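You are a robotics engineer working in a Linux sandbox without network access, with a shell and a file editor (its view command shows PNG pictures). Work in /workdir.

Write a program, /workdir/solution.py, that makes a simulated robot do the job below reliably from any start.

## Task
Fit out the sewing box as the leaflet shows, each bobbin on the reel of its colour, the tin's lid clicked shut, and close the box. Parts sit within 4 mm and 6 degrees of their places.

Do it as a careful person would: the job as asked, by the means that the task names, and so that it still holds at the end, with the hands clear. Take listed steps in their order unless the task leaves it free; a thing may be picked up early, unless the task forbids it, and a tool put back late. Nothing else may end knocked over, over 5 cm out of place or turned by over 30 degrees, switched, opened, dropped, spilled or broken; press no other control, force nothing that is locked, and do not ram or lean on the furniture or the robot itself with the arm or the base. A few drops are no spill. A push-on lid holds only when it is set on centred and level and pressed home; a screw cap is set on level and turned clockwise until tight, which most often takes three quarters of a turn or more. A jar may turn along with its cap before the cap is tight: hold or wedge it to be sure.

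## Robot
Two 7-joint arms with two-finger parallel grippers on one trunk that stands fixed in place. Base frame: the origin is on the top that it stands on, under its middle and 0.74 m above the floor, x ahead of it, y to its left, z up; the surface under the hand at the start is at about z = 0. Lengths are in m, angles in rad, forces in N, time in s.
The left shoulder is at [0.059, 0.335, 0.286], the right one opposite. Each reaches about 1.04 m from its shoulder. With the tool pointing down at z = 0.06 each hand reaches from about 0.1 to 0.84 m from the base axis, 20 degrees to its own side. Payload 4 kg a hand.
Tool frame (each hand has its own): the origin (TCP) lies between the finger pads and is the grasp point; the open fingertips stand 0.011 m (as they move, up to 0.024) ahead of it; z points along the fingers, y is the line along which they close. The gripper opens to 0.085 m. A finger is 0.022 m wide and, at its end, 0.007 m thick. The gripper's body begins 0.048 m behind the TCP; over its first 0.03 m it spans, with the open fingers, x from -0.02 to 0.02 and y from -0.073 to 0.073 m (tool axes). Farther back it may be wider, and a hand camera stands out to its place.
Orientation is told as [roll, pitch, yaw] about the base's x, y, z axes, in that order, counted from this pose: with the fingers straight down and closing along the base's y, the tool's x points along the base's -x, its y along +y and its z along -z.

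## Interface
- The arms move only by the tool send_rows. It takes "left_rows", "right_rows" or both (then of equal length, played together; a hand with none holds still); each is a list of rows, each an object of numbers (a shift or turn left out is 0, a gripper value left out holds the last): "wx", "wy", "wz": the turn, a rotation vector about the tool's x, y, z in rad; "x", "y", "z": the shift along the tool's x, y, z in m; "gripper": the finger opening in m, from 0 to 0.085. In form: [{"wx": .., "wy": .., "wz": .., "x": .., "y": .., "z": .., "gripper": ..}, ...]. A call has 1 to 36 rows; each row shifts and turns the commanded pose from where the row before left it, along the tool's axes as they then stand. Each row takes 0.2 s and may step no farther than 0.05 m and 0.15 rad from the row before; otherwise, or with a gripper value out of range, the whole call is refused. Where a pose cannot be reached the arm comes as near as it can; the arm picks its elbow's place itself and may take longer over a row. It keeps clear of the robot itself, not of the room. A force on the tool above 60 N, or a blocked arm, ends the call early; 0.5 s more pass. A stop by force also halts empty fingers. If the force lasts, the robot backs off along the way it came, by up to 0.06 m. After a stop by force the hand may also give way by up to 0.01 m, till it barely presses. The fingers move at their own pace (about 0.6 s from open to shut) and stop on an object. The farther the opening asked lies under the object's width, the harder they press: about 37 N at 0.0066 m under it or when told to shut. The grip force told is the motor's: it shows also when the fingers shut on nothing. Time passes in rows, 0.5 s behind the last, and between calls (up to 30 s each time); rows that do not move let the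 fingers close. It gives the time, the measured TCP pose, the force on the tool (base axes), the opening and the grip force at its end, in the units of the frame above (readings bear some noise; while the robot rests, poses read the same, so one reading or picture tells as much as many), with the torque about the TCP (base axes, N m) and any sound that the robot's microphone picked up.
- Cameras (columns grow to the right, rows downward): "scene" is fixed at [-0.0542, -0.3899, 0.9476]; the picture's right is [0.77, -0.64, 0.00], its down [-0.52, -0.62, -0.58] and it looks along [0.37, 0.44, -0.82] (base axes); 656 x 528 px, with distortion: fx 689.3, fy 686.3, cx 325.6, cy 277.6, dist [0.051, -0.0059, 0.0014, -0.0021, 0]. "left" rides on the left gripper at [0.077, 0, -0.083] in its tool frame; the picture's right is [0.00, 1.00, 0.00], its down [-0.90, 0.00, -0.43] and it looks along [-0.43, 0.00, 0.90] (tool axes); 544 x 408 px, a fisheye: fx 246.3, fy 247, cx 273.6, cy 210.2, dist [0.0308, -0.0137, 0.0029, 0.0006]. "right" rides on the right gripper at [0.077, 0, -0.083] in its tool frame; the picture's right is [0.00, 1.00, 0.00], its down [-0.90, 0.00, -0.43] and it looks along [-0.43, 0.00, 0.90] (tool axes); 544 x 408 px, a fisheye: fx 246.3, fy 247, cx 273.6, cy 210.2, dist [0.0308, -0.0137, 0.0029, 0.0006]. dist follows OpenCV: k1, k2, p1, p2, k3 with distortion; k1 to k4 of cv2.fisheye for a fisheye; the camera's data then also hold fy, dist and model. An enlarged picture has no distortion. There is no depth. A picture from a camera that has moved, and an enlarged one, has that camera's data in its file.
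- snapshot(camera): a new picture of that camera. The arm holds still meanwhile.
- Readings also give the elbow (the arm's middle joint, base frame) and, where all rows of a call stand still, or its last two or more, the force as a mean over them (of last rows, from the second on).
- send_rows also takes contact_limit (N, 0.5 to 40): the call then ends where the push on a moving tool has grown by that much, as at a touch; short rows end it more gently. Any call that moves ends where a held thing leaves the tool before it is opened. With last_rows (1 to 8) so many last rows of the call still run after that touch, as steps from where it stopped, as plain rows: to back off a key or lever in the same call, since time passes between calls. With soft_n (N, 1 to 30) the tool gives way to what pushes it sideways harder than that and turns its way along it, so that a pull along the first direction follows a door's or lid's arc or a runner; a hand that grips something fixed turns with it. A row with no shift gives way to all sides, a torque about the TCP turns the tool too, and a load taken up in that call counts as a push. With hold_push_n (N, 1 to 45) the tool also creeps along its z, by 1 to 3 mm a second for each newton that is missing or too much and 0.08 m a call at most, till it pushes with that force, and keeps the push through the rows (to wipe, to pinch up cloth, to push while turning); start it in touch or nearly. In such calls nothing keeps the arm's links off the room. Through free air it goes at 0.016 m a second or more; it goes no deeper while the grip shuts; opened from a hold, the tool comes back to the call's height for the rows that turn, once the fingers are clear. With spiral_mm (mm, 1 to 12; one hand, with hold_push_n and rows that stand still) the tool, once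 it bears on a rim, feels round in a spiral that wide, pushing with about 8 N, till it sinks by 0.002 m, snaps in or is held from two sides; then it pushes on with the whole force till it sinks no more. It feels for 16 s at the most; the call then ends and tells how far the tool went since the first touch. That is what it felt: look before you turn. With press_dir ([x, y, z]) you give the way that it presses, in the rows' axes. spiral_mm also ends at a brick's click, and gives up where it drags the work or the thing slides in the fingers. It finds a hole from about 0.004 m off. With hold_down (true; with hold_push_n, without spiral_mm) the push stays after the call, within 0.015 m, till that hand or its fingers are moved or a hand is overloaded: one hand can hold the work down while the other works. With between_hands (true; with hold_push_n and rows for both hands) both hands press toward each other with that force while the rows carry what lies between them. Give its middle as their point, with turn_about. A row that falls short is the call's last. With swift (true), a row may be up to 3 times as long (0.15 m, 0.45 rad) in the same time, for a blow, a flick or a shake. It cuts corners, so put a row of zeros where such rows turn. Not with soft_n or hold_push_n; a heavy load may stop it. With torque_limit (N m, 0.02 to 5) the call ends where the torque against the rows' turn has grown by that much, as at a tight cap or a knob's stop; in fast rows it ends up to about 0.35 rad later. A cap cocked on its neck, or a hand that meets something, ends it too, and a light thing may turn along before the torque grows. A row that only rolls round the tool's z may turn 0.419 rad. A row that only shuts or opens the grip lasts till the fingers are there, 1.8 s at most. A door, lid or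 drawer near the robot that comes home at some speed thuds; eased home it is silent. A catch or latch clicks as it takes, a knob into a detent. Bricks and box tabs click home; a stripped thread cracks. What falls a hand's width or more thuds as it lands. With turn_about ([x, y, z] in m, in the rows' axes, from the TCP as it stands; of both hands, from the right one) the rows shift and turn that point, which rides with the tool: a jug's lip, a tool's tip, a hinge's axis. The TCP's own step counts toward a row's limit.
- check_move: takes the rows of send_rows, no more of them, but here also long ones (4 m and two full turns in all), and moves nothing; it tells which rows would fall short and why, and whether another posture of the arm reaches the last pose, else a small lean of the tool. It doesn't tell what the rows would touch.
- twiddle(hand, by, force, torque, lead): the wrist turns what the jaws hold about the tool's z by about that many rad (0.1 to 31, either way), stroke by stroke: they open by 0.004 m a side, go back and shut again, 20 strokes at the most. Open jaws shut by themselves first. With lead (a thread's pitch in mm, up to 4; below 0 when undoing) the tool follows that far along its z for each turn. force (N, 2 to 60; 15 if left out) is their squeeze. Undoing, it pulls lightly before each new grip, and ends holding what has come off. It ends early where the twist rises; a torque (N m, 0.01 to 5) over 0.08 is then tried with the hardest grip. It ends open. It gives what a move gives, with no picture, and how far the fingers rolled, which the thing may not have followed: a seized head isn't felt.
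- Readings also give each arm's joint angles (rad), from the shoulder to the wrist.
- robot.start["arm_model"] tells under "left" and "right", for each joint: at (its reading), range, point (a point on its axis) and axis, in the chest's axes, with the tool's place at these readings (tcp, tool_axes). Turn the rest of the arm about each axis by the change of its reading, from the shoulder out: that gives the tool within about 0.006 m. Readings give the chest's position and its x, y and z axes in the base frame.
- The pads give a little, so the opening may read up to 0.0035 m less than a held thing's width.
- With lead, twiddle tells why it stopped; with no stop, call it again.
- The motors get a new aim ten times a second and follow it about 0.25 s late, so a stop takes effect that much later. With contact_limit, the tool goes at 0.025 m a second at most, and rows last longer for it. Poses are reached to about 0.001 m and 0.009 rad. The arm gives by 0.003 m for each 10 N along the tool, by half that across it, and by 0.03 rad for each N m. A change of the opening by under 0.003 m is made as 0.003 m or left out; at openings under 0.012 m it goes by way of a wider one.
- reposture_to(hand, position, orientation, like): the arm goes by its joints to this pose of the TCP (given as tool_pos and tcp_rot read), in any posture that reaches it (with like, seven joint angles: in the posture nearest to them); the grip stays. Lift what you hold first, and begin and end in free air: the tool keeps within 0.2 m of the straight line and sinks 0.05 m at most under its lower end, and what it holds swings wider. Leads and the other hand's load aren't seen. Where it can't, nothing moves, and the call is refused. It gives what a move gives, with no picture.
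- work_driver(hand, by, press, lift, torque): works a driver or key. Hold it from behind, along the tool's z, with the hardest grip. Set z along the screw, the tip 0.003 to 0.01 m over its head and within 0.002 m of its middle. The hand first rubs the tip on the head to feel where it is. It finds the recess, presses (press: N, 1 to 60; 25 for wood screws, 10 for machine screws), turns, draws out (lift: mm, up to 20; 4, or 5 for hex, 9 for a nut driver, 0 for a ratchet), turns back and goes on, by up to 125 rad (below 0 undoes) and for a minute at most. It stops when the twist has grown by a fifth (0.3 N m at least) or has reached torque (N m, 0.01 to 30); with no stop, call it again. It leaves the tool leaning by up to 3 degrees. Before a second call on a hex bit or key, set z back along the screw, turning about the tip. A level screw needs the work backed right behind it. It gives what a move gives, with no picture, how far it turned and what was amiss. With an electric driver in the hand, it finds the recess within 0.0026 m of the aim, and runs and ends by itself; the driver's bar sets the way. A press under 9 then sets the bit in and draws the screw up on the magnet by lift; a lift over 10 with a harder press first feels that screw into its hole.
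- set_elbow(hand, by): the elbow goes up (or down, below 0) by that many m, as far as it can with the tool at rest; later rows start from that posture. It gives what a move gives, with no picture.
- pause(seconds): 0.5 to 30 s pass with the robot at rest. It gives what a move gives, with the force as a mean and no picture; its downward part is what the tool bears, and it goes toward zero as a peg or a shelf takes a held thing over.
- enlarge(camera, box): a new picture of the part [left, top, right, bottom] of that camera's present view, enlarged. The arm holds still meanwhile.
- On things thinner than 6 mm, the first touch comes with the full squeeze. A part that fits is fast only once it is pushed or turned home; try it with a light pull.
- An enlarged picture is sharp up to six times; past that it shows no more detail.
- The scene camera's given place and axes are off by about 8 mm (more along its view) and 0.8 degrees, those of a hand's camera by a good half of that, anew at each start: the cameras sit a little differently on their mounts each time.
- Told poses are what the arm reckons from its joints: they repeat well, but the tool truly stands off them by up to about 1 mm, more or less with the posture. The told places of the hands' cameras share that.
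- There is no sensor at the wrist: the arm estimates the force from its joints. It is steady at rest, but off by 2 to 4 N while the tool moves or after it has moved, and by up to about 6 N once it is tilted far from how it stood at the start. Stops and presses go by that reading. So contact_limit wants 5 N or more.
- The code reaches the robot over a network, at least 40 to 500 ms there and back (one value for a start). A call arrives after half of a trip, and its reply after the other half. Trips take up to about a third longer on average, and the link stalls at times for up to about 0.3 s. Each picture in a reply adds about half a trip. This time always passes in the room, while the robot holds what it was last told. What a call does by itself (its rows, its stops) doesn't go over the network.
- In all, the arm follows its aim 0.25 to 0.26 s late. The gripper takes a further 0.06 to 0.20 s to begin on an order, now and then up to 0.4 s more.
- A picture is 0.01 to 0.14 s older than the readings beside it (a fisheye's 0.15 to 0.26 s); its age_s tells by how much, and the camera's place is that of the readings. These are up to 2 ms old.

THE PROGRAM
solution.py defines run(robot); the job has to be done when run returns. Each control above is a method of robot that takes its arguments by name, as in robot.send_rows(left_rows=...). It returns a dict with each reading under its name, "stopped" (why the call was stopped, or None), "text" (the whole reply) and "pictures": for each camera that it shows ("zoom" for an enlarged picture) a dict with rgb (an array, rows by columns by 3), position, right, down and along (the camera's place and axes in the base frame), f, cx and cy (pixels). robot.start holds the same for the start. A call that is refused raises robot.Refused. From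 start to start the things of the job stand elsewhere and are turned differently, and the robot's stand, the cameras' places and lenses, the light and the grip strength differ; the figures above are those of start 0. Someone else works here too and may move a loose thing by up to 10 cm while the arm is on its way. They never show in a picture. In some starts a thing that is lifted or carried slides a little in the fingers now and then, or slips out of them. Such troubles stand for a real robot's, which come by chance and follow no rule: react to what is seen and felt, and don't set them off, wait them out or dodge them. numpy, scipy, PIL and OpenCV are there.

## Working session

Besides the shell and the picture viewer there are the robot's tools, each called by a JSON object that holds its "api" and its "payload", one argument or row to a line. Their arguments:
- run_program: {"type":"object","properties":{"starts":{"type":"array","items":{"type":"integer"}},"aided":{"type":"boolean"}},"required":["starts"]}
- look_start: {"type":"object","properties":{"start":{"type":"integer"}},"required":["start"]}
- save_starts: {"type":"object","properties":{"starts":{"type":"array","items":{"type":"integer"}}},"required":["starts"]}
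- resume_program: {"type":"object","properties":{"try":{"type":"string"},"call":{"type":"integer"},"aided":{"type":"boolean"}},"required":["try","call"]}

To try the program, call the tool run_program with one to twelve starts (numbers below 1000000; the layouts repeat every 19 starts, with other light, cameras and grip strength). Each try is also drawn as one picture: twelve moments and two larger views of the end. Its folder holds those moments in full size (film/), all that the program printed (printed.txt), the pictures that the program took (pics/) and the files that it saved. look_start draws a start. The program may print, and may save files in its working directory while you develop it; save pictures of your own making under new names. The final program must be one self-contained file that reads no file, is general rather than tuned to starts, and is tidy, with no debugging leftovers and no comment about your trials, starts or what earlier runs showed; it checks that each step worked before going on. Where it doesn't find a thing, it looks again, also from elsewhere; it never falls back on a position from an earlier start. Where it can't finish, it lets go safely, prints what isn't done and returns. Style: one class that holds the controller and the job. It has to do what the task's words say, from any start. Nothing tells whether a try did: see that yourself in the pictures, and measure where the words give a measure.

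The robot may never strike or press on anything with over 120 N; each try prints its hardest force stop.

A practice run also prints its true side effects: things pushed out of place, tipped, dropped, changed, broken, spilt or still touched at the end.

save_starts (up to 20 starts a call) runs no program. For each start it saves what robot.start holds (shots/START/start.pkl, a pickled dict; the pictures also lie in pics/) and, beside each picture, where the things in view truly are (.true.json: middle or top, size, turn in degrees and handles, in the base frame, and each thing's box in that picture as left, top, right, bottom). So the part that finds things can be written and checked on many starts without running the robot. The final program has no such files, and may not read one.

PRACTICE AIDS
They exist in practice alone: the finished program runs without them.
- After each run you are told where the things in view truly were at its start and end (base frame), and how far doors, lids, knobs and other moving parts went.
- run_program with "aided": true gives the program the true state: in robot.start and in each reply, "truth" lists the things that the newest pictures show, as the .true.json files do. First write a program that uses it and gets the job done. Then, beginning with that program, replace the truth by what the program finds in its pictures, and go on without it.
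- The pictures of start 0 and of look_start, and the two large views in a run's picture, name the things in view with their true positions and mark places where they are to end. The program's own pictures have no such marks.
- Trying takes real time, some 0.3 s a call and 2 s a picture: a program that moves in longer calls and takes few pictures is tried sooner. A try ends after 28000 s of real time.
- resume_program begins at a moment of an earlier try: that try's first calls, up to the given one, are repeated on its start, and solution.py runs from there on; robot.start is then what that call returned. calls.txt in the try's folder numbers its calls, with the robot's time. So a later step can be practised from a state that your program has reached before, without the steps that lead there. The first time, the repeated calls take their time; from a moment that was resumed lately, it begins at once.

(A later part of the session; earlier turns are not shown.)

```bash
cd /workdir; cat parts/2_things.py parts/3_see.py
```

```text
def part(name, form, coats, base, place, catches, width, tips, shifts=(0,), notches=None, symmetric=True,
         plan=None, top=None, side=None, faint=0.43, slack=4):
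    """A thing of the job.

    coats gives its colours, each from a height upward.
    place (x, y, z, turn) is where it belongs on its base; on the way down it may catch at some heights over that.
    It is gripped at this width, with the fingertips at one of the heights tips and one of the shifts along it.
    A thing with notches is a divider, which waits in a rack.
    A flat thing is found by its plan (colour, half sizes, height), a round one by its top and its side (colour,
    radius, height). It counts as seen if more than the share faint of its edges shows, and as placed within slack.
    """
    return Record(name=name, shape=form, coats=coats, base=base, place=frame(*np.array(place[:3]) * MM, yaw=place[3]),
                  catches=np.array(catches) * MM, width=width * MM, tips=np.array(tips) * MM,
                  shifts=np.array(shifts) * MM, notches=notches, symmetric=symmetric, plan=plan, top=top, side=side,
                  faint=faint, slack=slack * MM, pose=None, last=None, done=False, rounds=0, tried=[], absent=[])


def leaflet():
    """The box and its parts, in the leaflet's order. The box's x points to its rear, its y to its left."""
    box = part("box", BOX, {0: FELT, 9: OAK}, None, (0, 0, 0, 0), (), 0, (), symmetric=False, plan=(FELT, 78, 118, 12))
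    rail = part("peg rail", RAIL, {0: WALNUT, 7: BEECH}, box, (48.5, 0, 8.3, 0), (40, 28), 5.5, (36,),
                plan=(WALNUT, 28, 118, 6))
    tin = part("button tin", TIN, {0: TEAL}, box, (-36.7, -81, 8.3, 0), (40,), 47, (5, 9, 14),
               top=(TEAL, 2, 25), side=(TEAL, 23.5, 10), slack=3)
    reels, bobbins = [], []
    for (name, (thread, label, flange)), y in zip(THREADS.items(), PEGS):
        wound = 0.45 * np.array(thread) - (0.3, 0, 0.03)
        reels.append(part(f"{name} reel", REEL, {0: label, 0.5: thread, 43.3: label}, rail, (0, y, 6.4, 0), (61.5,),
                          25.8, (18, 28), top=(label, 8, 43.8), side=(thread, 12.1, 22)))
        bobbins.append(part(f"{name} bobbin", BOBBIN, {0: flange, 1.2: wound, 10.4: flange}, rail, (0, y, 50.2, 0),
                            (17.5,), 20.4, (2.5,), top=(flange, 6.5, 11.4), side=(wound, 9.5, 5), faint=0.33))
    return box, [
        part("long divider", LONG_DIVIDER, {0: BEECH}, box, (8, 0, 8.3, 0), (28, 24), 5, (20,), (0, -20, 20),
             LONG_NOTCHES, plan=(BEECH, 2.5, 119, 44)),
        *(part(f"{side} short divider", SHORT_DIVIDER, {0: BEECH}, box, (-30.2, y, 8.3, -np.pi / 2), (40, 28, 24, 19),
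               5, (20,), (0, -20, 20), SHORT_NOTCH, symmetric=False, plan=(BEECH, 2.5, 49, 44))
          for side, y in (("left", 40), ("right", -40))),
        rail, *reels, *bobbins,
        part("needle case", NEEDLE_CASE, {0: WALNUT}, box, (-20, 0, 8.3, 0), (11.5,), 17.8, (24, 34),
             top=(WALNUT, 3, 56), side=((-1.05, 0.2, 0.13), 8.9, 20)),
        part("thimble", THIMBLE, {0: STEEL}, box, (-56, 0, 8.3, 0), (15,), 18, (3.5, 8, 11),
             top=((0, 0.015, 0.03), 3, 21.4), side=(STEEL, 8.5, 10), faint=0.3),
        part("pincushion", CUSHION, {0: OAK, 20: PINK}, box, (-36.7, 81, 8.3, 0), (40,), 45.5, (4, 9),
             top=(PINK, 9, 35), side=(OAK, 22.5, 8), faint=0.22, slack=3),
        tin,
        part("tin lid", TIN_LID, {0: CREAM}, tin, (0, 0, 22.3, 0), (5,), 50.4, (2.5,),
             top=(CREAM, 10, 13.2), side=((-0.33, 0.035, 0.09), 25.1, 6), faint=0.33),
        part("box lid", LID, {0: OAK, 62: GINGHAM, 68: WALNUT}, box, (0, 0, 22, 0), (14, 10), 16, (78,),
             plan=(GINGHAM, 78, 119, 67))]


class SewingBox:
    """Runs the robot and does the job. A pose of a hand is x, y, z, roll, pitch and yaw, as the robot tells it."""

    def __init__(self, robot):
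        self.robot, self.state = robot, robot.start
        self.box, self.parts = leaflet()
        self.mount, self.lens = {}, {}
        if 'left' in robot.start.get('pictures', {}):  #dbg
            for hand in SIDE:
                picture = robot.start["pictures"][hand]
                self.mount[hand] = inv(self.tool(hand)) @ self.told(picture)
                self.lens[hand] = Record(f=picture["f"], centre=np.array([picture["cx"], picture["cy"]]),
                                         size=np.array(picture["rgb"].shape[1::-1]))
        self.correction = {hand: np.eye(4) for hand in SIDE}
        self.white, self.gauge = {}, []
        self.sheets = self.racks = self.clutter = np.zeros((0, 3))
        self.wall = 0.70
        self.aimed = {hand: self.pose(hand) for hand in SIDE}
        self.held, self.clicked, self.surveyed, self.overlooks = None, False, False, 0

    def known(self, but=None):
        return [thing for thing in (self.box, *self.parts) if thing.pose is not None and thing is not but]

    # Pictures

    @staticmethod
    def told(picture):
        """The camera's pose as the robot tells it."""
        pose = frame(*picture["position"])
        pose[:3, :3] = Rotation.from_matrix(np.stack([picture[k] for k in ("right", "down", "along")], 1)).as_matrix()
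        return pose

    def make_view(self, hand, picture):
        told = self.told(picture)
        return Record(hand=hand, told=told, f=picture["f"], centre=np.array([picture["cx"], picture["cy"]]),
                      image=cv2.GaussianBlur(picture["rgb"].astype(np.float32) / 255, (0, 0), 0.8),
                      tool=told @ inv(self.mount[hand]), opening=self.opening(hand))

    def enlarge(self, hand, box):
        return self.make_view(hand, self.robot.enlarge(camera=hand, box=[int(v) for v in box])["pictures"]["zoom"])

    def look(self, hand, points, margin=0.008):
        """An enlarged picture of as much of these points as the hand's camera sees."""
        lens = self.lens[hand]
        points = moved(inv(self.tool(hand) @ self.mount[hand] @ self.correction[hand]), points)
        off_axis = norm(points[:, :2], axis=1, keepdims=True) + 1e-9
        pixels = lens.f * points[:, :2] / off_axis * np.arctan2(off_axis, points[:, 2:]) + lens.centre
        first, last = np.array([60, 4]), lens.size - [60, 40]
        spare = lens.f * margin / norm(points, axis=1).min()
        low, high = np.clip(pixels.min(0) - spare, first, last), np.clip(pixels.max(0) + spare, first, last)
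        half = np.clip((high - low).max(), 150, (last - first).min()) // 2
        middle = np.clip((low + high) // 2, first + half, last - half)
        return self.enlarge(hand, [*(middle - half), *(middle + half)])

    def look_wide(self, hand):
        return [self.enlarge(hand, (left, 8, left + 260, 268)) for left in (22, 262)]

    def look_at(self, hand, thing):
        return self.look(hand, moved(thing.pose, thing.shape.surface))

    def camera(self, view):
        return view.told @ self.correction[view.hand]

    @staticmethod
    def project(view, points):
        """Pixels of points given in the camera's frame, and which of them lie in the picture."""
        pixels = view.f * points[..., :2] / np.maximum(points[..., 2:], 0.01) + view.centre
        height, width = view.image.shape[:2]
        inside = (points[..., 2] > 0.02) & (pixels > 3).all(-1) & (pixels < [width - 4, height - 4]).all(-1)
        return pixels, inside

    def visible_edges(self, view, form, pose, others=()):
        """The edge points of a shape that neither it, the fingers nor the other things hide."""
        camera = self.camera(view)
        eye = camera[:3, 3]
        edges = outline(form, moved(inv(pose), eye))
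        edges = edges[self.project(view, moved(inv(camera) @ pose, edges[:, :3]))[1]]
        fingers = gripper(view.opening)[:-1]
        for solids, place in [(form.solids, pose), (fingers, view.tool), *((o.shape.solids, o.pose) for o in others)]:
            edges = edges[~hidden(solids, moved(inv(place) @ pose, edges[:, :3]), moved(inv(place), eye))]
        return edges

    @staticmethod
    def edge_peaks(view, pixels, normals, reach):
        """Offsets and weights of the colour edges along each normal; a change of hue counts most."""
        steps = np.arange(-reach - 2, reach + 2.01, 0.5)
        samples = (pixels[:, None] + normals[:, None] * steps[:, None]).astype(np.float32)
        along = (normals[:, None, ::-1] * [-1, 1]).astype(np.float32)
        profile = sum(cv2.remap(view.image, samples + k * along, None, cv2.INTER_CUBIC,
                                borderMode=cv2.BORDER_REPLICATE) for k in (-2, 0, 2)) / 3
        slope = np.gradient(profile, 0.5, axis=1)
        colour = ndimage.gaussian_filter1d(profile, 8, axis=1) + 0.03
        level = norm(colour, axis=2)
        shade = (slope * colour).sum(2) / level
        strength = np.sqrt(shade ** 2 + 9 * np.maximum((slope ** 2).sum(2) - shade ** 2, 0)) / level
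        before, here, after = strength[:, :-2], strength[:, 1:-1], strength[:, 2:]
        peak = (here > before) & (here >= after)
        shift = np.where(peak, 0.25 * (before - after) / np.minimum(before - 2 * here + after, -1e-9), 0)
        return steps[1:-1] + shift, np.where(peak, here ** 2 / (here ** 2 + 0.03 ** 2), 0)

    def align(self, views, form, chain, spread, reaches, others=()):
        """Fits a shape's edges to pictures.

        chain(values, view) gives the shape's pose in that view's camera; the values are expected within
        spread of zero. Returns them and, for each view, the share of the edge points that found an edge.
        """
        spread = np.array(spread, float)
        values, support = np.zeros(len(spread)), np.zeros(len(views))
        for reach in reaches:
            rows = []
            for index, view in enumerate(views):
                local = chain(values * spread, view)
                edges = self.visible_edges(view, form, self.camera(view) @ local, others)
                if len(edges) < 8:
                    continue
                points = edges[:, :3]
                pixels = self.project(view, moved(local, points))[0]
                along = self.project(view, moved(local, points + 1e-5 * edges[:, 3:]))[0] - pixels
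                normals = along[:, ::-1] * [1, -1] / (norm(along, axis=1, keepdims=True) + 1e-12)
                slopes = [((self.project(view, moved(chain((values + step) * spread, view), points))[0] - pixels)
                           * normals).sum(1) / 1e-3 for step in 1e-3 * np.eye(len(spread))]
                rows.append((np.stack(slopes, 1), *self.edge_peaks(view, pixels, normals, reach),
                             np.full(len(points), index)))
            if not rows:
                break
            slopes, offsets, weights, owner = map(np.concatenate, zip(*rows))
            step = np.zeros(len(spread))
            for blur in np.geomspace(0.7 * reach, 0.9, 12):
                pull = weights * np.exp(-0.5 * ((offsets - (slopes @ step)[:, None]) / blur) ** 2)
                total = pull.sum(1)
                trust, target = total / (total + 0.1), (pull * offsets).sum(1) / (total + 1e-12)
                step = np.linalg.solve(slopes.T @ (slopes * trust[:, None]) + np.eye(len(spread)),
                                       slopes.T @ (trust * target) - values)
            values += step
            with np.errstate(invalid="ignore"):
                support = np.bincount(owner, pull.max(1), len(views)) / np.bincount(owner, minlength=len(views))
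        return values * spread, support

    def fit(self, thing, views, spread, reach, axes=None):
        """Corrects the pose of a thing, which is off by less than reach; returns how well it shows.

        spread tells how far it may shift along and turn about the room's axes, or those given.
        """
        pose = thing.pose
        axes = frame(*moved(pose, thing.shape.middle)) if axes is None else axes
        scale = max(view.f / norm(self.camera(view)[:3, 3] - pose[:3, 3]) for view in views)
        others = [other for other in self.known(but=thing) if norm(other.pose[:2, 3] - pose[:2, 3]) < 0.25]
        local = inv(axes) @ pose
        values, support = self.align(views, thing.shape,
                                     lambda values, view: inv(self.camera(view)) @ axes @ frame(*values) @ local,
                                     spread, np.geomspace(np.clip(reach * scale, 4, 40), 3, 4), others)
        thing.pose = axes @ frame(*values) @ local
        self.dbg('fit', thing, views, others, np.round(values * 1000, 1), np.round(support, 2))  #dbg
        return np.nanmean(support) if np.isfinite(support).any() else 0.0

    def calibrate(self, hand):
        """Finds how the hand's camera sits on its mount from all its sets of pictures of the box."""
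        views = [view for view in self.gauge if view.hand == hand]
        sets = sorted({view.set for view in views})

        def chain(values, view):
            x, y, yaw = values[6:].reshape(-1, 3)[sets.index(view.set)]
            return inv(view.told @ first @ frame(*values[:6])) @ view.box @ frame(x, y, yaw=yaw)

        first = self.correction[hand]
        spread = [0.005] * 3 + [0.01] * 3 + [0.003, 0.003, 0.02] * len(sets)
        values, support = self.align(views, BOX, chain, spread, (14, 8, 4, 3, 2))
        self.correction[hand] = first @ frame(*values[:6])
        self.dbg('calibrate', hand, np.round(values * 1000, 1), np.round(support, 2))  #dbg
        if not np.nanmedian(support) > 0.5:
            raise RuntimeError(f"the {hand} camera's pictures of the box disagree")
```

```bash
cd /workdir; cat parts/4_find.py
```

```text
    # Finding things

    def sample(self, view, layer, points):
        """Values of a picture's layer at points of the room; not a number outside the picture."""
        camera = inv(self.camera(view)).astype(np.float32)
        pixels, inside = self.project(view, moved(camera, points.reshape(-1, 3).astype(np.float32)))
        column, row = np.where(inside[:, None], pixels + 0.5, 0).astype(int).T
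        values = layer[row, column]
        values[~inside] = np.nan
        return values.reshape(*points.shape[:-1], *layer.shape[2:])

    def add_layers(self, views):
        """Gives each view its colours against the table's and the strength and direction of its edges."""
        table = self.grid(0.02, (0.1, 0.5), (-0.3, 0.3))
        for hand in {view.hand for view in views} - set(self.white):
            seen = [self.sample(view, view.image, table) for view in views if view.hand == hand]
            self.white[hand] = np.nanmedian(np.reshape(seen, (-1, 3)), 0)
        for view in views:
            view.tint = np.log((view.image + 0.02) / (self.white[view.hand] + 0.02)) @ np.float32(
                [[1 / 3, 1, 0], [1 / 3, -1, 1], [1 / 3, 0, -1]])
            smooth = cv2.GaussianBlur(view.tint, (0, 0), 0.8) * np.float32([1, 1.5, 1.5])
            down, across = np.gradient(smooth, axis=(0, 1))
            power = (across ** 2 + down ** 2).sum(2) + 0.025 ** 2
            view.slant = (((across + 1j * down) ** 2).sum(2) / power).astype(np.complex64)

    @staticmethod
    def grid(step, xs=(-0.1, 0.68), ys=(-0.5, 0.8)):
        x, y = np.meshgrid(np.arange(*xs, step), np.arange(*ys, step), indexing="ij")
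        return np.stack([x, y, 0 * x], -1)

    @staticmethod
    def likeness(tint, colour):
        """How well these tints agree with a colour, which may show paler or deeper."""
        hue = np.float32(colour[1:])
        depth = np.clip(tint[..., 1:] @ hue / (hue @ hue), 0.7, 1.4)
        error = norm(tint[..., 1:] - depth[..., None] * hue, axis=-1) / (0.025 + 0.2 * norm(hue))
        return 1 / (1 + (error ** 2 + ((tint[..., 0] - colour[0]) / 0.5) ** 2) ** 2 / 4)

    @staticmethod
    def agreed(values, share):
        """The value that this share of the views stays under, of those that have one; zero if under two have."""
        values = np.array(values, np.float32)
        values.sort(0)
        count = np.isfinite(values).sum(0)
        rank = np.round(share * np.maximum(count - 1, 0)).astype(int)
        return np.where(count > 1, np.take_along_axis(values, rank[None], 0)[0], 0)

    @staticmethod
    def all_round(slants, ways):
        """How well a picture's edges follow outlines that run these ways; it counts less if they do one way only."""
        ways = ways ** 2 / (abs(ways) ** 2 + 1e-12)
        follow = -(slants * ways).real
        return follow.mean(1) - 0.8 * abs((follow * ways).mean(1) - follow.mean(1) * ways.mean(1))

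    def flat_candidates(self, thing, views, taken):
        """The likeliest poses of a flat thing by its coloured face, away from the things that are taken."""
        colour, half_x, half_y, z = thing.plan
        step = 1.5 if half_x < 10 else 3.0
        cells = self.grid(step * MM) + [0, 0, z * MM]
        layers = (self.likeness(cv2.GaussianBlur(view.tint, (0, 0), 0.7 if half_x < 10 else 5), colour) for view in views)
        seen = self.agreed([self.sample(view, layer, cells) for view, layer in zip(views, layers)], 0.25)
        for other in taken:
            near = norm(cells[..., :2] - other.pose[:2, 3], axis=2) < 0.17
            seen[near] *= distance(other.shape.solids, moved(inv(other.pose), cells[near]) * [1, 1, 0]) > 6 * MM
        reach = int((np.hypot(half_x, half_y) + 10) / step)
        x, y = np.mgrid[-reach:reach + 1, -reach:reach + 1] * step
        scores, yaws = np.zeros((2, *seen.shape))
        for yaw in np.arange(0, np.pi, 2 * step / half_y):
            out = np.maximum(abs(x * np.cos(yaw) + y * np.sin(yaw)) - half_x,
                             abs(y * np.cos(yaw) - x * np.sin(yaw)) - half_y)
            face, rim = out < 0, (out > 3) & (out < 9)
            score = cv2.filter2D(seen.astype(np.float32), -1, face / face.sum() - rim / rim.sum(),
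                                 borderType=cv2.BORDER_CONSTANT)
            yaws[score > scores] = yaw
            scores = np.maximum(scores, score)
        found = []
        while scores.max() > 0.2 and len(found) < 4:
            cell = np.unravel_index(scores.argmax(), scores.shape)
            found.append(frame(*cells[cell][:2], 6 * MM * bool(thing.notches), yaw=yaws[cell]))
            scores[(abs(moved(inv(found[-1]), cells)[..., :2]) < MM * np.array([half_x + 8, half_y / 2])).all(2)] = 0
        return found

    def round_scores(self, thing, views, cells):
        """How well a round thing, standing at each cell, agrees with the pictures."""
        form, (top, top_radius, top_z), (side, side_radius, side_z) = thing.shape, thing.top, thing.side
        eye = np.array([0.15, 0, 0.4])
        edges = outline(form, eye)
        edges = edges[~hidden(form.solids, edges[:, :3], eye)]
        edges = edges[::len(edges) // 50 + 1]
        patches = np.vstack([circle(top_radius, top_z)[::4, :3], [[side_radius * MM, 0, side_z * MM]]])
        points = np.vstack([edges[:, :3], patches])
        found, tops, sides = [], [], []
        for view in views:
            camera = self.camera(view)
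            seen = self.project(view, moved(inv(camera), cells + [0, 0, top_z * MM]))[1]
            sight = camera[:3, 3] - cells[seen]
            facing = np.exp(1j * np.arctan2(sight[:, 1], sight[:, 0]))[:, None]
            flat = facing * (points[:, 0] + 1j * points[:, 1])
            spots = cells[seen, None] + np.stack([flat.real, flat.imag, points[:, 2] + 0 * flat.real], -1)
            flat = facing * (edges[:, 3] + 1j * edges[:, 4])
            ahead = spots[:, :len(edges)] + 1e-4 * np.stack([flat.real, flat.imag, edges[:, 5] + 0 * flat.real], -1)
            along = (self.project(view, moved(inv(camera), ahead))[0]
                     - self.project(view, moved(inv(camera), spots[:, :len(edges)]))[0]) @ [1, -1j]
            support, tint = np.full(len(cells), np.nan), np.full((len(cells), len(patches), 3), np.nan)
            support[seen] = -(self.sample(view, view.slant, spots[:, :len(edges)])
                              * along ** 2 / (abs(along) ** 2 + 1e-12)).real.mean(1)
            tint[seen] = self.sample(view, view.tint, spots[:, len(edges):])
            tint[np.flatnonzero(seen)[norm(sight[:, :2], axis=1) < 0.4 * sight[:, 2]], -1] = np.nan
            found.append(support)
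            tops.append(self.likeness(tint[:, :-1], top).mean(1))
            sides.append(self.likeness(tint[:, -1], side))
        colours = self.agreed(tops, 0.5) * (0.2 + 0.8 * self.agreed(sides, 0.7))
        return self.agreed(found, 0.5) * np.sqrt(colours)

    def add_backdrop(self, views, but=None):
        """Notes in each view how far off the known things are and how well they explain its colours."""
        known = [(TRUNK, np.eye(4), {}), *((thing.shape, thing.pose, thing.coats) for thing in self.known(but))]
        for view in views:
            camera, size, tint = self.camera(view), view.image.shape[1::-1], view.tint[2::4, 2::4]
            pixels = np.dstack(np.meshgrid(np.arange(2, size[0], 4), np.arange(2, size[1], 4)))
            rays = np.dstack([(pixels - view.centre) / view.f, np.ones(tint.shape[:2])]) @ camera[:3, :3].T
            depth, explained = np.full(tint.shape[:2], 9.0), np.zeros(tint.shape[:2])
            for form, pose, coats in [*known, (shape(gripper(view.opening)[:8] / MM), view.tool, {})]:
                eye, ways = moved(inv(pose), camera[:3, 3]), rays @ pose[:3, :3]
                near = norm(np.cross(ways, form.middle - eye), axis=2) < form.radius * norm(ways, axis=2)
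                reach = np.full(depth.shape, np.inf)
                reach[near] = meeting(form.solids, eye, ways[near])
                front = reach < depth
                depth[front] = reach[front]
                explained[front] = np.max([0 * depth[front], *(self.likeness(tint[front], colour)
                                                               for colour in coats.values())], 0)
            view.depth, view.explained = (cv2.resize(np.float32(layer), size, interpolation=cv2.INTER_NEAREST)
                                          for layer in (depth, explained))

    def clues(self, thing, views, spot):
        """For each view the colours that speak for a thing near a spot, and its edges, both sharp and smeared."""
        found = []
        for view in views:
            colours = np.dstack([self.likeness(view.tint, colour) for colour in thing.coats.values()])
            blur = 2 * MM * view.f / max(norm(self.camera(view)[:3, 3] - spot), 0.1)
            slants = [ndimage.gaussian_filter(view.slant, width) * np.float32(np.hypot(1, 0.35 * width))
                      for width in (blur / 4, blur)]
            found.append(Record(view=view, blur=blur, slants=slants,
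                                colours=np.float16(colours * (1 - 0.8 * view.explained[..., None]))))
        return found

    def scores(self, thing, clues, poses, smeared=False):
        """How well a thing in each of these poses agrees with the pictures, by its edges and by its colours."""
        form, looks = thing.shape, aspects(thing.shape)
        count = looks.along.shape[1]
        coat = np.searchsorted(list(thing.coats), looks.points[:, count:, 2] / MM + 0.1).clip(1) - 1
        sums, weights = np.zeros((2, len(poses))), np.full(len(poses), 0.7)
        for clue in clues:
            view, local = clue.view, np.float32(inv(self.camera(clue.view)) @ poses)
            middles = local[:, :3, :3] @ np.float32(form.middle) + local[:, :3, 3]
            seen = self.project(view, middles)[1]
            local, turns = local[seen], local[seen, :3, :3].transpose(0, 2, 1)
            sight = (-np.einsum("nij,nj->ni", turns, middles[seen]) @ looks.sights.T).argmax(1)
            points, along = looks.points[sight] @ turns + local[:, None, :3, 3], looks.along[sight] @ turns
            pixels, inside = self.project(view, points)
            column, row = (np.where(inside, pixels[..., axis] + 0.5, 0).astype(int) for axis in (0, 1))
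            free = inside & (points[..., 2] < view.depth[row, column] + 0.004)
            way = along[..., :2] * points[:, :count, 2:] - points[:, :count, :2] * along[..., 2:]
            way = way[..., 0] - 1j * way[..., 1]
            slant = clue.slants[int(smeared)][row[:, :count], column[:, :count]]
            colour = np.float32(clue.colours[row[:, count:], column[:, count:], coat[sight]])
            share = free.mean(1)
            means = np.array([self.all_round(slant * free[:, :count], way), (colour * free[:, count:]).mean(1)])
            sums[:, seen] += np.sqrt(means.clip(0) * share) * share
            weights[seen] += share
        return (sums / weights) ** 2

    def search(self, thing, views, cells):
        """The likeliest poses of a thing with its middle near one of the cells, each with its score.

        Random guesses (x, y, lift, pitch, slope, yaw) are bred over some rounds, apart for each spot.
        """
        form, random, tumbled = thing.shape, np.random.default_rng(0), thing is not self.box
        clues, promise = self.clues(thing, views, cells.mean(0)), []
        for clue in clues:
            coloured = ndimage.gaussian_filter(np.float32(clue.colours).max(2), clue.blur)
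            busy = ndimage.gaussian_filter(abs(clue.view.slant) ** 2, 3.5 * clue.blur)
            promise.append(self.sample(clue.view, coloured * np.minimum(busy, 0.15), cells))
        promise = self.agreed(promise, 0.3).astype(float) ** 2 + 1e-12
        spots = cells[random.choice(len(cells), 15000, p=promise / promise.sum())]
        pitch = np.pi / 2 * random.choice([0, 0, 1, -1, 1, -1, 2], len(spots)) * tumbled
        pitch += random.uniform(-0.8, 0.8, len(spots)) * (random.random(len(spots)) < 0.2 * tumbled)
        lift = (spots[:, 2] - form.middle[2]) * (random.random(len(spots)) < 0.4 * tumbled)
        guesses = np.c_[spots[:, :2], lift, pitch, 0 * pitch, random.uniform(0, 2 * np.pi, len(spots))]
        corners = form.hull[::len(form.hull) // 60 + 1] - form.middle
        for step in np.geomspace(0.006, 0.0006, 18):
            guesses[:, 2] = guesses[:, 2].clip(0)
            poses = np.tile(np.eye(4), (len(guesses), 1, 1))
            poses[:, :3, :3] = Rotation.from_euler("yxz", guesses[:, 3:]).as_matrix()
            poses[:, :3, 3] = np.c_[guesses[:, :2], guesses[:, 2] - (poses[:, 2, :3] @ corners.T).min(1)]
            poses = poses @ frame(*-form.middle)
            edges, colours = self.scores(thing, clues, poses, step > 0.0015)
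            score = (edges + 20 * step * colours) * np.sqrt(colours) * (1 - 0.1 * (guesses[:, 2] > 2 * MM))
            for spot in thing.absent:
                score[norm(guesses[:, :2] - spot[:2], axis=1) < 0.02] = 0
            score[poses[:, 2, 2] < 0.9] *= 0.6 + 0.3 * min(1, 2 * form.middle[2] / max(thing.width, MM))
            marks = np.c_[guesses[:, :2] / form.radius, poses[:, :3, 2] / 1.5, poses[:, :3, 1] / 1.5 * bool(thing.plan)]
            order, groups = np.argsort(-score), []
            while len(order) and len(groups) < (30 if step > 0.003 else 10):
                near = norm(marks[order] - marks[order[0]], axis=1) < 0.7
                groups.append(order[near][:12])
                order = order[~near]
            kept = guesses[np.concatenate(groups)]
            spread = np.r_[step, step, step * tumbled, step / form.radius * np.array(
                [tumbled * 1.5, tumbled * bool(thing.plan), 1.5])]
            young = kept[random.integers(len(kept), size=1500)]
            guesses = np.vstack([kept, young + spread * random.normal(size=young.shape) * (random.random(young.shape) < 0.5)])
        return [(score[group[0]], poses[group[0]]) for group in groups]

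    def find_flat(self, thing, views, taken):
        fits = [(0.5, None)]
        for start in self.flat_candidates(thing, views, taken):
            showing = [view for view in views if len(self.visible_edges(view, thing.shape, start)) > 60]
            for turn in () if len(showing) < 2 else (0,) if thing.symmetric else (0, np.pi):
                thing.pose = start @ frame(yaw=turn)
                fits.append((self.fit(thing, showing, (0.003, 0.003, 0, 0, 0, 0.03), 0.006), thing.pose))
            if max(support for support, _ in fits) > 0.62:
                break
        thing.pose = max(fits, key=lambda fit: fit[0])[1]
        self.dbg('flat', thing.name, np.round([f[0] for f in fits[1:]], 2), thing.pose is not None and (np.round(thing.pose[:2, 3], 4), round(np.degrees(heading(thing.pose)) - 90, 1)))  #dbg

    def find_round(self, things, views):
        """Gives each round thing the place where it shows best, the plainest first; returns the doubtful ones."""
        cells = self.grid(2.5 * MM, (-0.04, 0.68)).reshape(-1, 3)
        busy = [self.sample(view, cv2.GaussianBlur(abs(view.slant) ** 2, (0, 0), 6), cells + [0, 0, 0.01])
                for view in views]
        cells = cells[self.agreed(busy, 0.25) > 0.06]
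        cells = cells[cKDTree(np.vstack([self.sheets, TRUNK.surface[TRUNK.surface[:, 2] < 0.05]])[:, :2])
                      .query(cells[:, :2], distance_upper_bound=0.02)[0] > 0.012]
        for other in self.known():
            cells = cells[distance(other.shape.solids, moved(inv(other.pose), cells + [0, 0, 0.004])) > 8 * MM]
        scores = np.zeros((len(things), len(cells)))
        for index, thing in enumerate(things):
            colour, radius, z = thing.top
            tints = (self.sample(view, view.tint, cells + [radius * MM, 0, z * MM]) for view in views)
            likely = np.flatnonzero(self.agreed([self.likeness(tint, colour) for tint in tints], 0.6) > 0.3)
            for some in np.array_split(likely, len(likely) // 2000 + 1):
                scores[index, some] = self.round_scores(thing, views, cells[some])
        doubtful = list(things)
        while scores.size and scores.max() > 0.12:
            index, cell = np.unravel_index(scores.argmax(), scores.shape)
            thing, score = things[index], scores[index, cell]
            thing.pose = frame(*cells[cell])
            self.fit(thing, views, (0.002, 0.002), 0.002)
            scores[:, norm(cells - cells[cell], axis=1) < thing.width / 2 + 0.012] = 0
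            self.dbg('round', thing.name, round(score, 2), round(scores[index].max(), 2), np.round(thing.pose[:2, 3], 4))  #dbg
            if score > max(0.3, 2 * scores[index].max() - 0.1):
                doubtful = [other for other in doubtful if other is not thing]
            scores[index] = 0
        return doubtful

    def textured_points(self, views):
        """Points of the room that two pictures agree on."""
        finder, features, points = cv2.SIFT_create(contrastThreshold=0.03), [], [np.zeros((0, 3))]
        for view in views:
            grey = view.image.mean(2)
            spots, codes = finder.detectAndCompute(np.clip(grey * 140 / np.median(grey), 0, 255).astype(np.uint8), None)
            if len(spots) > 2:
                camera = self.camera(view)
                rays = np.c_[(cv2.KeyPoint_convert(spots) - view.centre) / view.f, np.ones(len(spots))]
                rays = rays @ camera[:3, :3].T / norm(rays, axis=1, keepdims=True)
                features.append((camera[:3, 3], rays, codes / norm(codes, axis=1, keepdims=True)))
        for (eye, rays, codes), (other_eye, other_rays, other_codes) in combinations(features, 2):
            base, unlike = other_eye - eye, 1 - codes @ other_codes.T
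            if 0.02 < norm(base) < 0.45:
                best = np.partition(unlike, 1, axis=1)
                sure = best[:, 0] < 0.6 * best[:, 1]
                first, second = rays[sure], other_rays[unlike.argmin(1)[sure]]
                across = np.cross(first, second)
                sine = norm(across, axis=1) + 1e-9
                depth = (np.cross(base, second) * across).sum(1) / sine ** 2
                meet = (abs(across @ base) < 1.5 * MM * sine) & (depth > 0.1) & (sine > 0.14)
                points.append(eye + first[meet] * depth[meet, None])
        return np.vstack(points)

    def find_sheets(self, views):
        """Points that cover the leaning leaflets and the stands behind them."""
        points, found = self.textured_points(views), [np.zeros((0, 3))]
        points = points[(points[:, 2] > 0.02) & (points[:, 2] < 0.32)]
        for thing in self.known():
            points = points[distance(thing.shape.solids, moved(inv(thing.pose), points)) > 0.03]
        for _ in range(3):
            best = (0, 0, 0, 0)
            for yaw, lean in product(np.arange(-1, 1, 0.02), np.arange(0.2, 0.8, 0.02)):
                depths = moved(inv(frame(pitch=lean, yaw=yaw)), points[points[:, 2] > 0.072])[:, 0]
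                counts, bins = np.histogram(depths, 250, (-0.25, 1))
                best = max(best, (counts.max(), bins[counts.argmax()] + 0.0025, lean, yaw))
            count, depth, lean, yaw = best
            if count < 25:
                break
            plane = frame(pitch=lean, yaw=yaw) @ frame(depth)
            local = moved(inv(plane), points)
            along = local[(abs(local[:, 0]) < 0.005) & (points[:, 2] > 0.04), 1]
            middle = np.percentile(along[abs(along - np.median(along)) < 0.28], (2, 98)).mean()
            sheet, fits = Record(shape=SHEET), []
            for shift in np.arange(-0.03, 0.031, 0.01):
                sheet.pose = plane @ frame(0, middle + shift, -plane[2, 3] / plane[2, 2])
                fits.append((self.fit(sheet, views, (0.002, 0.004, 0, 0, 0.01), 0.006, sheet.pose), sheet.pose))
            face = moved(max(fits, key=lambda fit: fit[0])[1],
                         self.grid(0.01, (0, 0.315), (-0.215, 0.22))[..., [2, 1, 0]] - [0.002, 0, 0])
            found += [face.reshape(-1, 3), face.reshape(-1, 3) * [1, 1, 0],
                      *(face[:, side] * [1, 1, share] for side in (0, -1) for share in np.arange(0.1, 1, 0.1))]
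            points = points[(abs(local[:, 0]) > 0.03) | (abs(local[:, 1] - middle) > 0.3)]
            self.dbg('sheet', count, round(lean, 2), round(yaw, 2), np.round(face[0, [0, -1]], 3).tolist(), np.round([f[0] for f in fits], 2))  #dbg
        return np.vstack(found)

    def find_clutter(self, views):
        """Notes points of low things that are no part of the job: there no picture shows the bare table."""
        bare = [(self.likeness(view.tint, TABLE) > 0.05).astype(np.float32) for view in views]
        cells, found = self.grid(4 * MM, (-0.04, 0.68)).reshape(-1, 3), []
        for z in np.arange(0.006, 0.05, 0.008):
            seen = np.array([self.sample(view, 1 - layer, cells + [0, 0, z]) for view, layer in zip(views, bare)])
            cells = cells[(self.agreed(seen, 0.15) > 0.5) & (np.isfinite(seen).sum(0) > 3)]
            found.append(cells + [0, 0, z])
        self.clutter = np.vstack(found)
        for thing in self.known():
            self.unclutter(thing)

    def unclutter(self, thing):
        cover = cKDTree(moved(thing.pose, thing.shape.surface)[:, :2])
        self.clutter = self.clutter[cover.query(self.clutter[:, :2])[0] > 0.018]

    def study(self, views):
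        """Finds the parts and whatever else stands around; returns the parts that want a closer look."""
        for thing in self.parts:
            thing.pose = None
        for thing in self.parts:
            if thing.plan:
                self.find_flat(thing, views, self.known())
        self.racks = np.vstack([self.racks[:0], *(moved(thing.pose, RACK.surface)
                                                  for thing in self.known() if thing.notches)])
        self.sheets = self.find_sheets(views)
        doubtful = self.find_round([thing for thing in self.parts if thing.top], views)
        self.find_clutter(views)
        return doubtful + [thing for thing in self.parts if thing.plan and thing.pose is None]

    def find_box(self, views):
        self.find_flat(self.box, views, [])
        if self.box.pose is None:
            raise RuntimeError("the box is not to be seen")

    def add_gauge(self, views):
        """Adds pictures of the box, all taken while it stood in one place, to the cameras' calibration."""
        views = [view for view in views if len(self.visible_edges(view, BOX, self.box.pose)) > 150]
        self.gauge += [Record(**vars(view), box=self.box.pose, set=len(self.gauge)) for view in views]
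        for hand in {view.hand for view in views}:
            self.calibrate(hand)
```

```bash
cd /workdir; cat parts/5_move.py parts/6_plan.py
```

```text
    # Moving

    def tool(self, hand):
        return tool_at([*self.state[f"{hand}_tool_pos"], *self.state[f"{hand}_tcp_rot"]])

    def opening(self, hand):
        return self.state[f"{hand}_gripper_width"]

    def pose(self, hand):
        tool = self.tool(hand)
        return pose_of(tool, middle_yaw(hand, tool) - SIDE[hand] * self.state[f"{hand}_joint angles"][6])

    def rows(self, hand, way, length, angle):
        tools = [tool_at(pose) for pose in steps([self.aimed[hand], *way], length, angle)]
        changes = [inv(a) @ b for a, b in zip(tools, tools[1:])]
        return [dict(zip(ROW, map(float, [*change[:3, 3], *Rotation.from_matrix(change[:3, :3]).as_rotvec()])))
                for change in changes]

    def send(self, hand, rows, goal=None, **options):
        """Plays rows that lead to the goal; returns why the robot stopped, if it did.

        The arm meets its aim only roughly, so a small difference between the two counts but in part.
        """
        self.state = self.robot.send_rows(**{f"{hand}_rows": rows}, **options)
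        self.dbg('send', hand, len(rows), options)  #dbg
        self.aimed[hand] = self.pose(hand)
        self.clicked |= "snap" in self.state["text"] or "click" in self.state["text"]
        if goal is not None:
            miss = goal - self.aimed[hand]
            miss[2] *= not self.state["stopped"]
            self.aimed[hand] += 0.7 * np.clip(miss, -ROUGH, ROUGH)
        if self.held:
            self.held.thing.pose = self.tool(self.held.hand) @ self.held.grip
            if self.opening(self.held.hand) < self.held.opening / 2:
                thing, self.held = self.held.thing, None
                raise self.lose(thing, "has slipped out of the fingers")
        return self.state["stopped"]

    def move(self, hand, way, length=0.04, opening=None):
        """Follows a way through free air and comes to rest."""
        poses = steps([self.aimed[hand], *way], length, 0.13)[1:]
        for first in range(0, len(poses), 35):
            piece = poses[first:first + 35]
            rows = self.rows(hand, piece, 1, 1) + [STILL]
            if opening is not None:
                rows[0]["gripper"] = float(opening)
            if self.send(hand, rows, piece[-1]):
                raise RuntimeError(f"the {hand} arm was stopped: {self.state['stopped']}")
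            if norm(self.pose(hand)[:3] - piece[-1][:3]) > 0.012:
                raise RuntimeError(f"the {hand} arm fell short of its goal")

    def draw_back(self, hand):
        """Draws a hand back along its fingers, as far as the arm goes."""
        self.send(hand, self.rows(hand, [backed(self.aimed[hand], HOVER)], 0.015, 1) + [STILL])

    def feel(self, hand, goal, length, force=7):
        """Goes to a pose in steps of this length; returns whether it touched something on the way."""
        rows = self.rows(hand, [goal], max(length, norm((goal - self.aimed[hand])[:3]) / 34), 0.05)
        return bool(self.send(hand, rows + [STILL], goal, contact_limit=force))

    def push_down(self, hand, force):
        """Presses straight down. The arm gives outward as it does, so the press is aimed a little at its shoulder."""
        way = frame(pitch=0.22, yaw=arm(hand, self.tool(hand))[0])[:3, 2]
        self.send(hand, [STILL] * 3, self.aimed[hand] - UP, hold_push_n=force,
                  press_dir=(-way @ self.tool(hand)[:3, :3]).tolist())

    def set_fingers(self, hand, opening):
        self.send(hand, [{"gripper": float(np.clip(opening, 0, 0.085))}, STILL], self.aimed[hand])

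    def reaches(self, hand, way):
        """Asks the robot whether the arm can follow this way."""
        text = self.robot.check_move(**{f"{hand}_rows": self.rows(hand, way, 0.3, 1.0)[:36]})["text"]
        self.dbg('check', hand, text)  #dbg
        return "every row is in reach" in text

    def load(self, hand):
        return self.held if self.held and self.held.hand == hand else None

    def way_to(self, hand, goal):
        load = self.load(hand)
        way = self.route(hand, self.pose(hand), np.array(goal), self.obstacles(load and load.thing, hand), load)
        if way is None:
            raise RuntimeError(f"the {hand} hand has no clear way")
        return way

    def go(self, hand, goal, opening=None):
        """Takes a hand to a pose on a clear way; if the arm can't follow that or gets twisted, it starts afresh."""
        way = self.way_to(hand, goal)
        if self.reaches(hand, way):
            self.move(hand, way, opening=opening)
            if self.load(hand) or not self.twisted(hand):
                return
        self.stand_ready(hand)
        self.move(hand, self.way_to(hand, goal), opening=opening)

    def travel(self, hand, goal, opening=None):
        self.park(OTHER[hand])
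        self.go(hand, goal, opening)

    def parked(self, hand):
        return norm(self.pose(hand)[:3] - PARK[hand][:3]) < 0.02

    def twisted(self, hand):
        """Whether an arm has drifted far from its plain posture."""
        _, shoulder, upper_arm, _, forearm, wrist, _ = self.state[f"{hand}_joint angles"]
        return shoulder < -0.25 or abs(upper_arm) > 1.2 or abs(forearm) > 1.6 or wrist < 0

    def park(self, hand):
        """Takes an empty hand out of the way, and untwists its arm."""
        if not self.load(hand) and not self.parked(hand):
            self.go(hand, READY[hand])
            self.move(hand, [np.array(PARK[hand])])

    def stand_ready(self, hand):
        """Lifts a hand and gives its arm the plain posture, with the elbow up and the wrist unwound."""
        pose = self.aimed[hand] = self.pose(hand)
        self.send(hand, self.rows(hand, [pose + max(0, READY[hand][2] - pose[2]) * UP], 0.04, 1) + [STILL])
        goal = np.array(READY[hand])
        bearing = arm(hand, tool_at(goal))[0]
        like = [-SIDE[hand] * bearing, 0.4, 0, 1.5, 0, 1.3, np.pi - SIDE[hand] * (goal[5] - bearing)]
        self.state = self.robot.reposture_to(hand=hand, position=goal[:3].tolist(), orientation=goal[3:].tolist(),
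                                             like=[float(angle) for angle in like])
        self.aimed[hand] = self.pose(hand)
        self.dbg('send', hand, 'reposture', {})  #dbg

    # Planning

    def obstacles(self, but=None, hand=None):
        """Points that cover all that a hand must keep clear of; for a given hand also the other one, if it is loaded."""
        fence, load = self.grid(0.025, (0, 0.6), (-0.8, 0.8)).reshape(-1, 3), hand and self.load(OTHER[hand])
        holder = [moved(self.tool(load.hand), surface(gripper(load.width)))] if load else []
        return np.vstack([TRUNK.surface, self.sheets, self.racks, self.clutter, *holder,
                          fence[:, [2, 1, 0]] + [0.70, 0, 0], fence[:, [1, 2, 0]] + [0, self.wall, 0],
                          *(moved(thing.pose, thing.shape.surface) for thing in self.known(but))])

    @staticmethod
    def clearance(solids, place, points, enough=0.025):
        """How far the solids keep from the points."""
        points = moved(inv(place), points)
        low, high = (solids[:, :3] - solids[:, 3:6]).min(0), (solids[:, :3] + solids[:, 3:6]).max(0)
        points = points[((points > low - enough) & (points < high + enough)).all(1)]
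        return distance(solids, points).min(initial=enough)

    def room(self, pose, points, load=None, opening=0.085):
        """How far a hand keeps from the table, and it and its load from the points."""
        tool, solids = tool_at(pose), gripper(load.width if load else opening)
        room = min(self.clearance(solids, tool, points), lowest(solids, tool) + MM)
        return min(room, self.clearance(load.thing.shape.solids, tool @ load.grip, points)) if load else room

    def route(self, hand, start, goal, points, load=None):
        """The shortest of some simple ways between two poses that is within reach and keeps clear."""
        ways = [[goal]]
        for height in (0.16, 0.24, HIGH):
            up, over = (pose + max(0, height - pose[2]) * UP for pose in (start, goal))
            twist = np.mean([pose[5] - middle_yaw(hand, tool_at(pose)) for pose in (start, goal)])
            ways += [[up, over, goal], [up, goal], [over, goal]]
            for x, y in ((0.33, 0.0), (0.38, 0.25), (0.33, 0.48), (0.28, -0.15)):
                via = np.r_[x, SIDE[hand] * y, (up + over)[2:] / 2]
                via[5] = middle_yaw(hand, tool_at(via)) + twist
                ways += [[up, via, over, goal], [via, over, goal], [up, via, goal]]
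        ways.sort(key=lambda way: norm(np.diff([start, *way], axis=0)[:, :3], axis=1).sum())
        ends = [(pose[:3], self.room(pose, points, load) - MM) for pose in (start, goal)]
        limit = max(1, strain(hand, start), strain(hand, goal)) + 0.01
        for margin in (0.024, 0.008):
            for way in ways:
                poses = steps([start, *way], 0.02, 0.15)
                if all(strain(hand, pose) < limit for pose in poses) and all(
                        self.room(pose, points, load) > min(margin, *(room + 0.05 * norm(pose[:3] - end)
                                                                      for end, room in ends)) for pose in poses):
                    return way
        return None

    @staticmethod
    def side_holds(thing, tilt, makeshift):
        """Ways to hold a thing by its sides, each with the tool's frame in the thing's.

        A tilted pad meets the thing with its lower corner. Makeshift holds, good enough to set it aside,
        may also be higher up or off the pads' middle.
        """
        tips, offsets = thing.tips, [7 * MM * (tilt > 0)]
        if makeshift and thing.shape is not LID:
            top = thing.shape.hull[:, 2].max()
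            tips, offsets = [*tips, 0.45 * top, 0.6 * top], [0, -3 * MM, 3 * MM, -7 * MM, 7 * MM]
        return [Record(width=thing.width, cost=(0.03 if makeshift else 0.15) * rank,
                       tool=frame(shift, 0, tip + 4 * MM * np.sin(tilt), pitch=sign * tilt) @ DOWN
                       @ frame(sign * offset, 0, -fingertip(thing.width)))
                for rank, (tip, offset, shift) in enumerate(product(tips, offsets, thing.shifts))
                for sign in ((1, -1) if tilt else (1,))]

    @staticmethod
    def end_holds(thing):
        """Ways to hold a thing that lies on its side by its top and its bottom."""
        length, height = thing.shape.hull[:, 1:].max(0)
        offsets = length * np.array([0.6, -0.6, 0.8, -0.8] if thing.plan else [0, 0.35, -0.35])
        depth = min(5 * MM, thing.width / 2 - MM)
        return [Record(width=height, cost=0.05 * rank,
                       tool=frame(z=height / 2, roll=roll) @ frame(offset, 0, depth - fingertip(height)))
                for rank, offset in enumerate(offsets) for roll in (np.pi / 2, -np.pi / 2)]

    def stances(self, thing, place, hold, points, spare):
        """For each hand the turns about the thing's axis at which it can take this hold there, best first."""
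        found, solids = {hand: [] for hand in SIDE}, gripper(hold.width + spare)
        points = points[norm(points[:, :2] - place[:2, 3], axis=1) < 0.45 + points[:, 2]]
        middle = moved(place, thing.shape.middle)
        around = cKDTree(points[norm(points - middle, axis=1) < 0.12])
        turns = np.pi * (np.array([0.5, -0.5]) if thing.plan else np.arange(24) / 12)
        for turn in turns - np.pi / 2 * (thing.shape is RAIL and lean(thing.pose) > 1):
            tool = place @ frame(yaw=turn) @ hold.tool
            bottom = lowest(solids, tool)
            if bottom < 0.8 * MM or lowest(solids[-4:], tool) < 5 * MM or abs(tool[2, 1]) > 0.55 + 0.2 * bool(thing.plan):
                continue
            near = points[points[:, 2] > bottom - 3 * MM]
            room = min(self.clearance(solids[:-2], tool, near, 0.012), self.clearance(solids[-2:], tool, near) - 0.004)
            sight = np.linspace(middle, moved(tool, self.mount["left"][:3, 3]), 30)[6:]
            blind = not thing.plan and around.query(sight)[0].min() < 5 * MM
            for hand in SIDE if room > MM else ():
                pose = pose_of(tool, middle_yaw(hand, tool))
                effort = max(strain(hand, pose), strain(hand, backed(pose, HOVER)))
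                if effort < 1:
                    again = sum(norm(pose - other) < 0.4 for other in thing.tried)
                    found[hand].append(Record(turn=turn, pose=pose, cost=effort ** 2 + 4 * MM / room + again + blind
                                              + 1.5 * abs(pose[3:5]).sum()))
        return {hand: sorted(options, key=lambda option: option.cost) for hand, options in found.items()}

    def options(self, thing, targets, holds, hands):
        """Ways to take a thing to one of the targets with one of the holds, each with its cost."""
        here, there, found = self.obstacles(thing, hands[0]), self.obstacles(thing), []
        yaws = {hand: self.pose(hand)[5] for hand in hands}
        for hold in holds:
            picks = self.stances(thing, thing.pose, hold, here, SPARE)
            for index, target in enumerate(targets) if any(picks[hand] for hand in hands) else ():
                puts = self.stances(thing, target, hold, there, RELEASE)
                for hand in hands:
                    cost = hold.cost + 0.05 * index + 0.1 * self.parked(hand)
                    found += [Record(hand=hand, hold=frame(yaw=put.turn) @ hold.tool, width=hold.width, target=target,
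                                     spin=pick.turn - put.turn, pick=pick.pose, put=put.pose,
                                     cost=cost + pick.cost + put.cost
                                     + 0.04 * abs(pick.pose[5] - [put.pose[5], yaws[hand]]).sum())
                              for pick, put in product(picks[hand][:6], puts[hand][:6])
                              if thing.symmetric or pick.turn == put.turn]
        return found

    @staticmethod
    def above(pose, target):
        """The pose that holds a thing over its target, clear of all that the box holds."""
        return pose + max(0.03, 0.105 - target[2, 3]) * UP

    def workable(self, thing, plan):
        """Whether the whole way of a plan is clear and within the arm's reach."""
        hand, load = plan.hand, Record(thing=thing, grip=inv(plan.hold), width=plan.width)
        points, hover, leave = self.obstacles(thing), backed(plan.pick, HOVER), backed(plan.put, HOVER)
        trunk = [self.clearance(thing.shape.solids, frame(z=z) @ thing.pose, TRUNK.surface) for z in (0, LIFT)]
        overhung = trunk[1] < min(0.012, trunk[0] - 0.003)
        plan.lift = [0.025 * UP, LIFT * UP + [0.06 * overhung, 0, 0, 0, 0, 0]]
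        out, over = [plan.pick + step for step in plan.lift], self.above(plan.put, plan.target)
        sweeps = (([hover, plan.pick], None, SPARE), (out, load, 0), ([over, plan.put], None, 0),
                  ([plan.put, leave], None, RELEASE))
        room = self.room(plan.pick, points, load)
        if any(self.room(pose, points, carried, plan.width + spare) < min(MM, room - MM if carried else 1)
               for way, carried, spare in sweeps for pose in steps(way, 0.015, 1)):
            self.dbg('sweep', [round(1000 * min(self.room(pose, points, carried, plan.width + spare) for pose in steps(way, 0.015, 1))) for way, carried, spare in sweeps])  #dbg
            return False
        there = self.route(hand, self.pose(hand), hover, self.obstacles(None, hand))
        across = there and self.route(hand, out[-1], over, points, load)
        self.dbg('routes', there and len(there), across and len(across))  #dbg
        if not across:
            return False
        self.park(OTHER[hand])
        return self.reaches(hand, [*there, plan.pick] + [*out, *across, plan.put, leave] * (not self.held))

    def plan(self, thing, targets, makeshift=False, hands=tuple(SIDE)):
        """The best way to take a thing to one of the targets, with as little tilt as will do, or None."""
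        found, slopes = [], np.array([lean(thing.pose), lean(targets[0])]) * (not thing.notches)
        tilts = [tilt for tilt in np.arange(0, np.pi, 0.25 - 0.1 * makeshift)
                 if abs(tilt - slopes).max() < 0.8 + 0.4 * makeshift and not (makeshift and thing.notches)]
        tilts.sort(key=lambda tilt: abs(tilt - slopes.mean()))
        families = [self.side_holds(thing, tilt, makeshift) for tilt in tilts]
        if lean(targets[0]) > 0.7 and (thing.top or thing.notches):
            families.append(self.end_holds(thing))
        for index, holds in enumerate(families):
            found, failed = sorted(found + self.options(thing, targets, holds, hands), key=lambda plan: plan.cost), []
            for plan in found:
                if plan.cost > 3 + index + 1.5 * np.ptp(slopes) and holds is not families[-1] or len(failed) > 7:
                    break
                if not any(other.hand == plan.hand and norm(other.pick - plan.pick) + norm(other.put - plan.put) < 0.2
                           for other in failed):
                    self.dbg('plan', thing.name, plan.hand, np.round(plan.pick, 3), np.round(plan.put, 3), round(plan.cost, 2))  #dbg
                    if self.workable(thing, plan):
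                        return plan
                    failed.append(plan)
                    plan.cost = np.inf
            found = [plan for plan in found if plan.cost < np.inf]
        return None

    @staticmethod
    def meetings(thing, hand):
        """Poses in which a hand can hold out a divider: a face looks up to it, the top edge up to the other hand."""
        return [frame(x, 0, z, SIDE[hand] * np.pi / 4, yaw=turn) @ frame(yaw=face) @ frame(*-thing.shape.middle)
                for (x, z), turn, face in product(((0.44, 0.15), (0.37, 0.17)), (0, 0.4, -0.4), (np.pi / 2, -np.pi / 2))]

    def free_spots(self, thing, slope):
        """Poses on the table, leaning by slope, in which a thing can be left for a while; the roomiest first."""
        form, tree = thing.shape, cKDTree(self.obstacles(thing)[:, :2])
        cells = self.grid(0.02, (0.2, 0.5), (-0.25, 0.5)).reshape(-1, 3)
        drop, found = 2 * MM * (lean(thing.pose) > UPRIGHT), []
        cells = cells if drop else cells[norm(cells[:, :2] - thing.pose[:2, 3], axis=1) > 0.06]
        for yaw in np.arange(8) * np.pi / 4 if thing.plan or slope else (0,):
            pose = frame(z=drop) @ grounded(form, frame(pitch=slope, yaw=yaw) @ frame(*-form.middle))
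            cover = moved(pose, form.surface[::len(form.surface) // 150 + 1])
            room = tree.query((cells[:, None] + cover)[..., :2], distance_upper_bound=0.07)[0].min(1).clip(0, 0.07)
            found += [(0.1 * norm(cell - [0.33, 0, 0]) - free, frame(*cell) @ pose)
                      for cell, free in zip(cells, room) if free > 0.008]
        spots = []
        for _, spot in sorted(found, key=lambda option: option[0]):
            if all(norm(spot[:2, 3] - other[:2, 3]) / 0.08 + norm(spot[:3, 1] - other[:3, 1]) > 1 for other in spots):
                spots.append(spot)
        return spots[:6]
```

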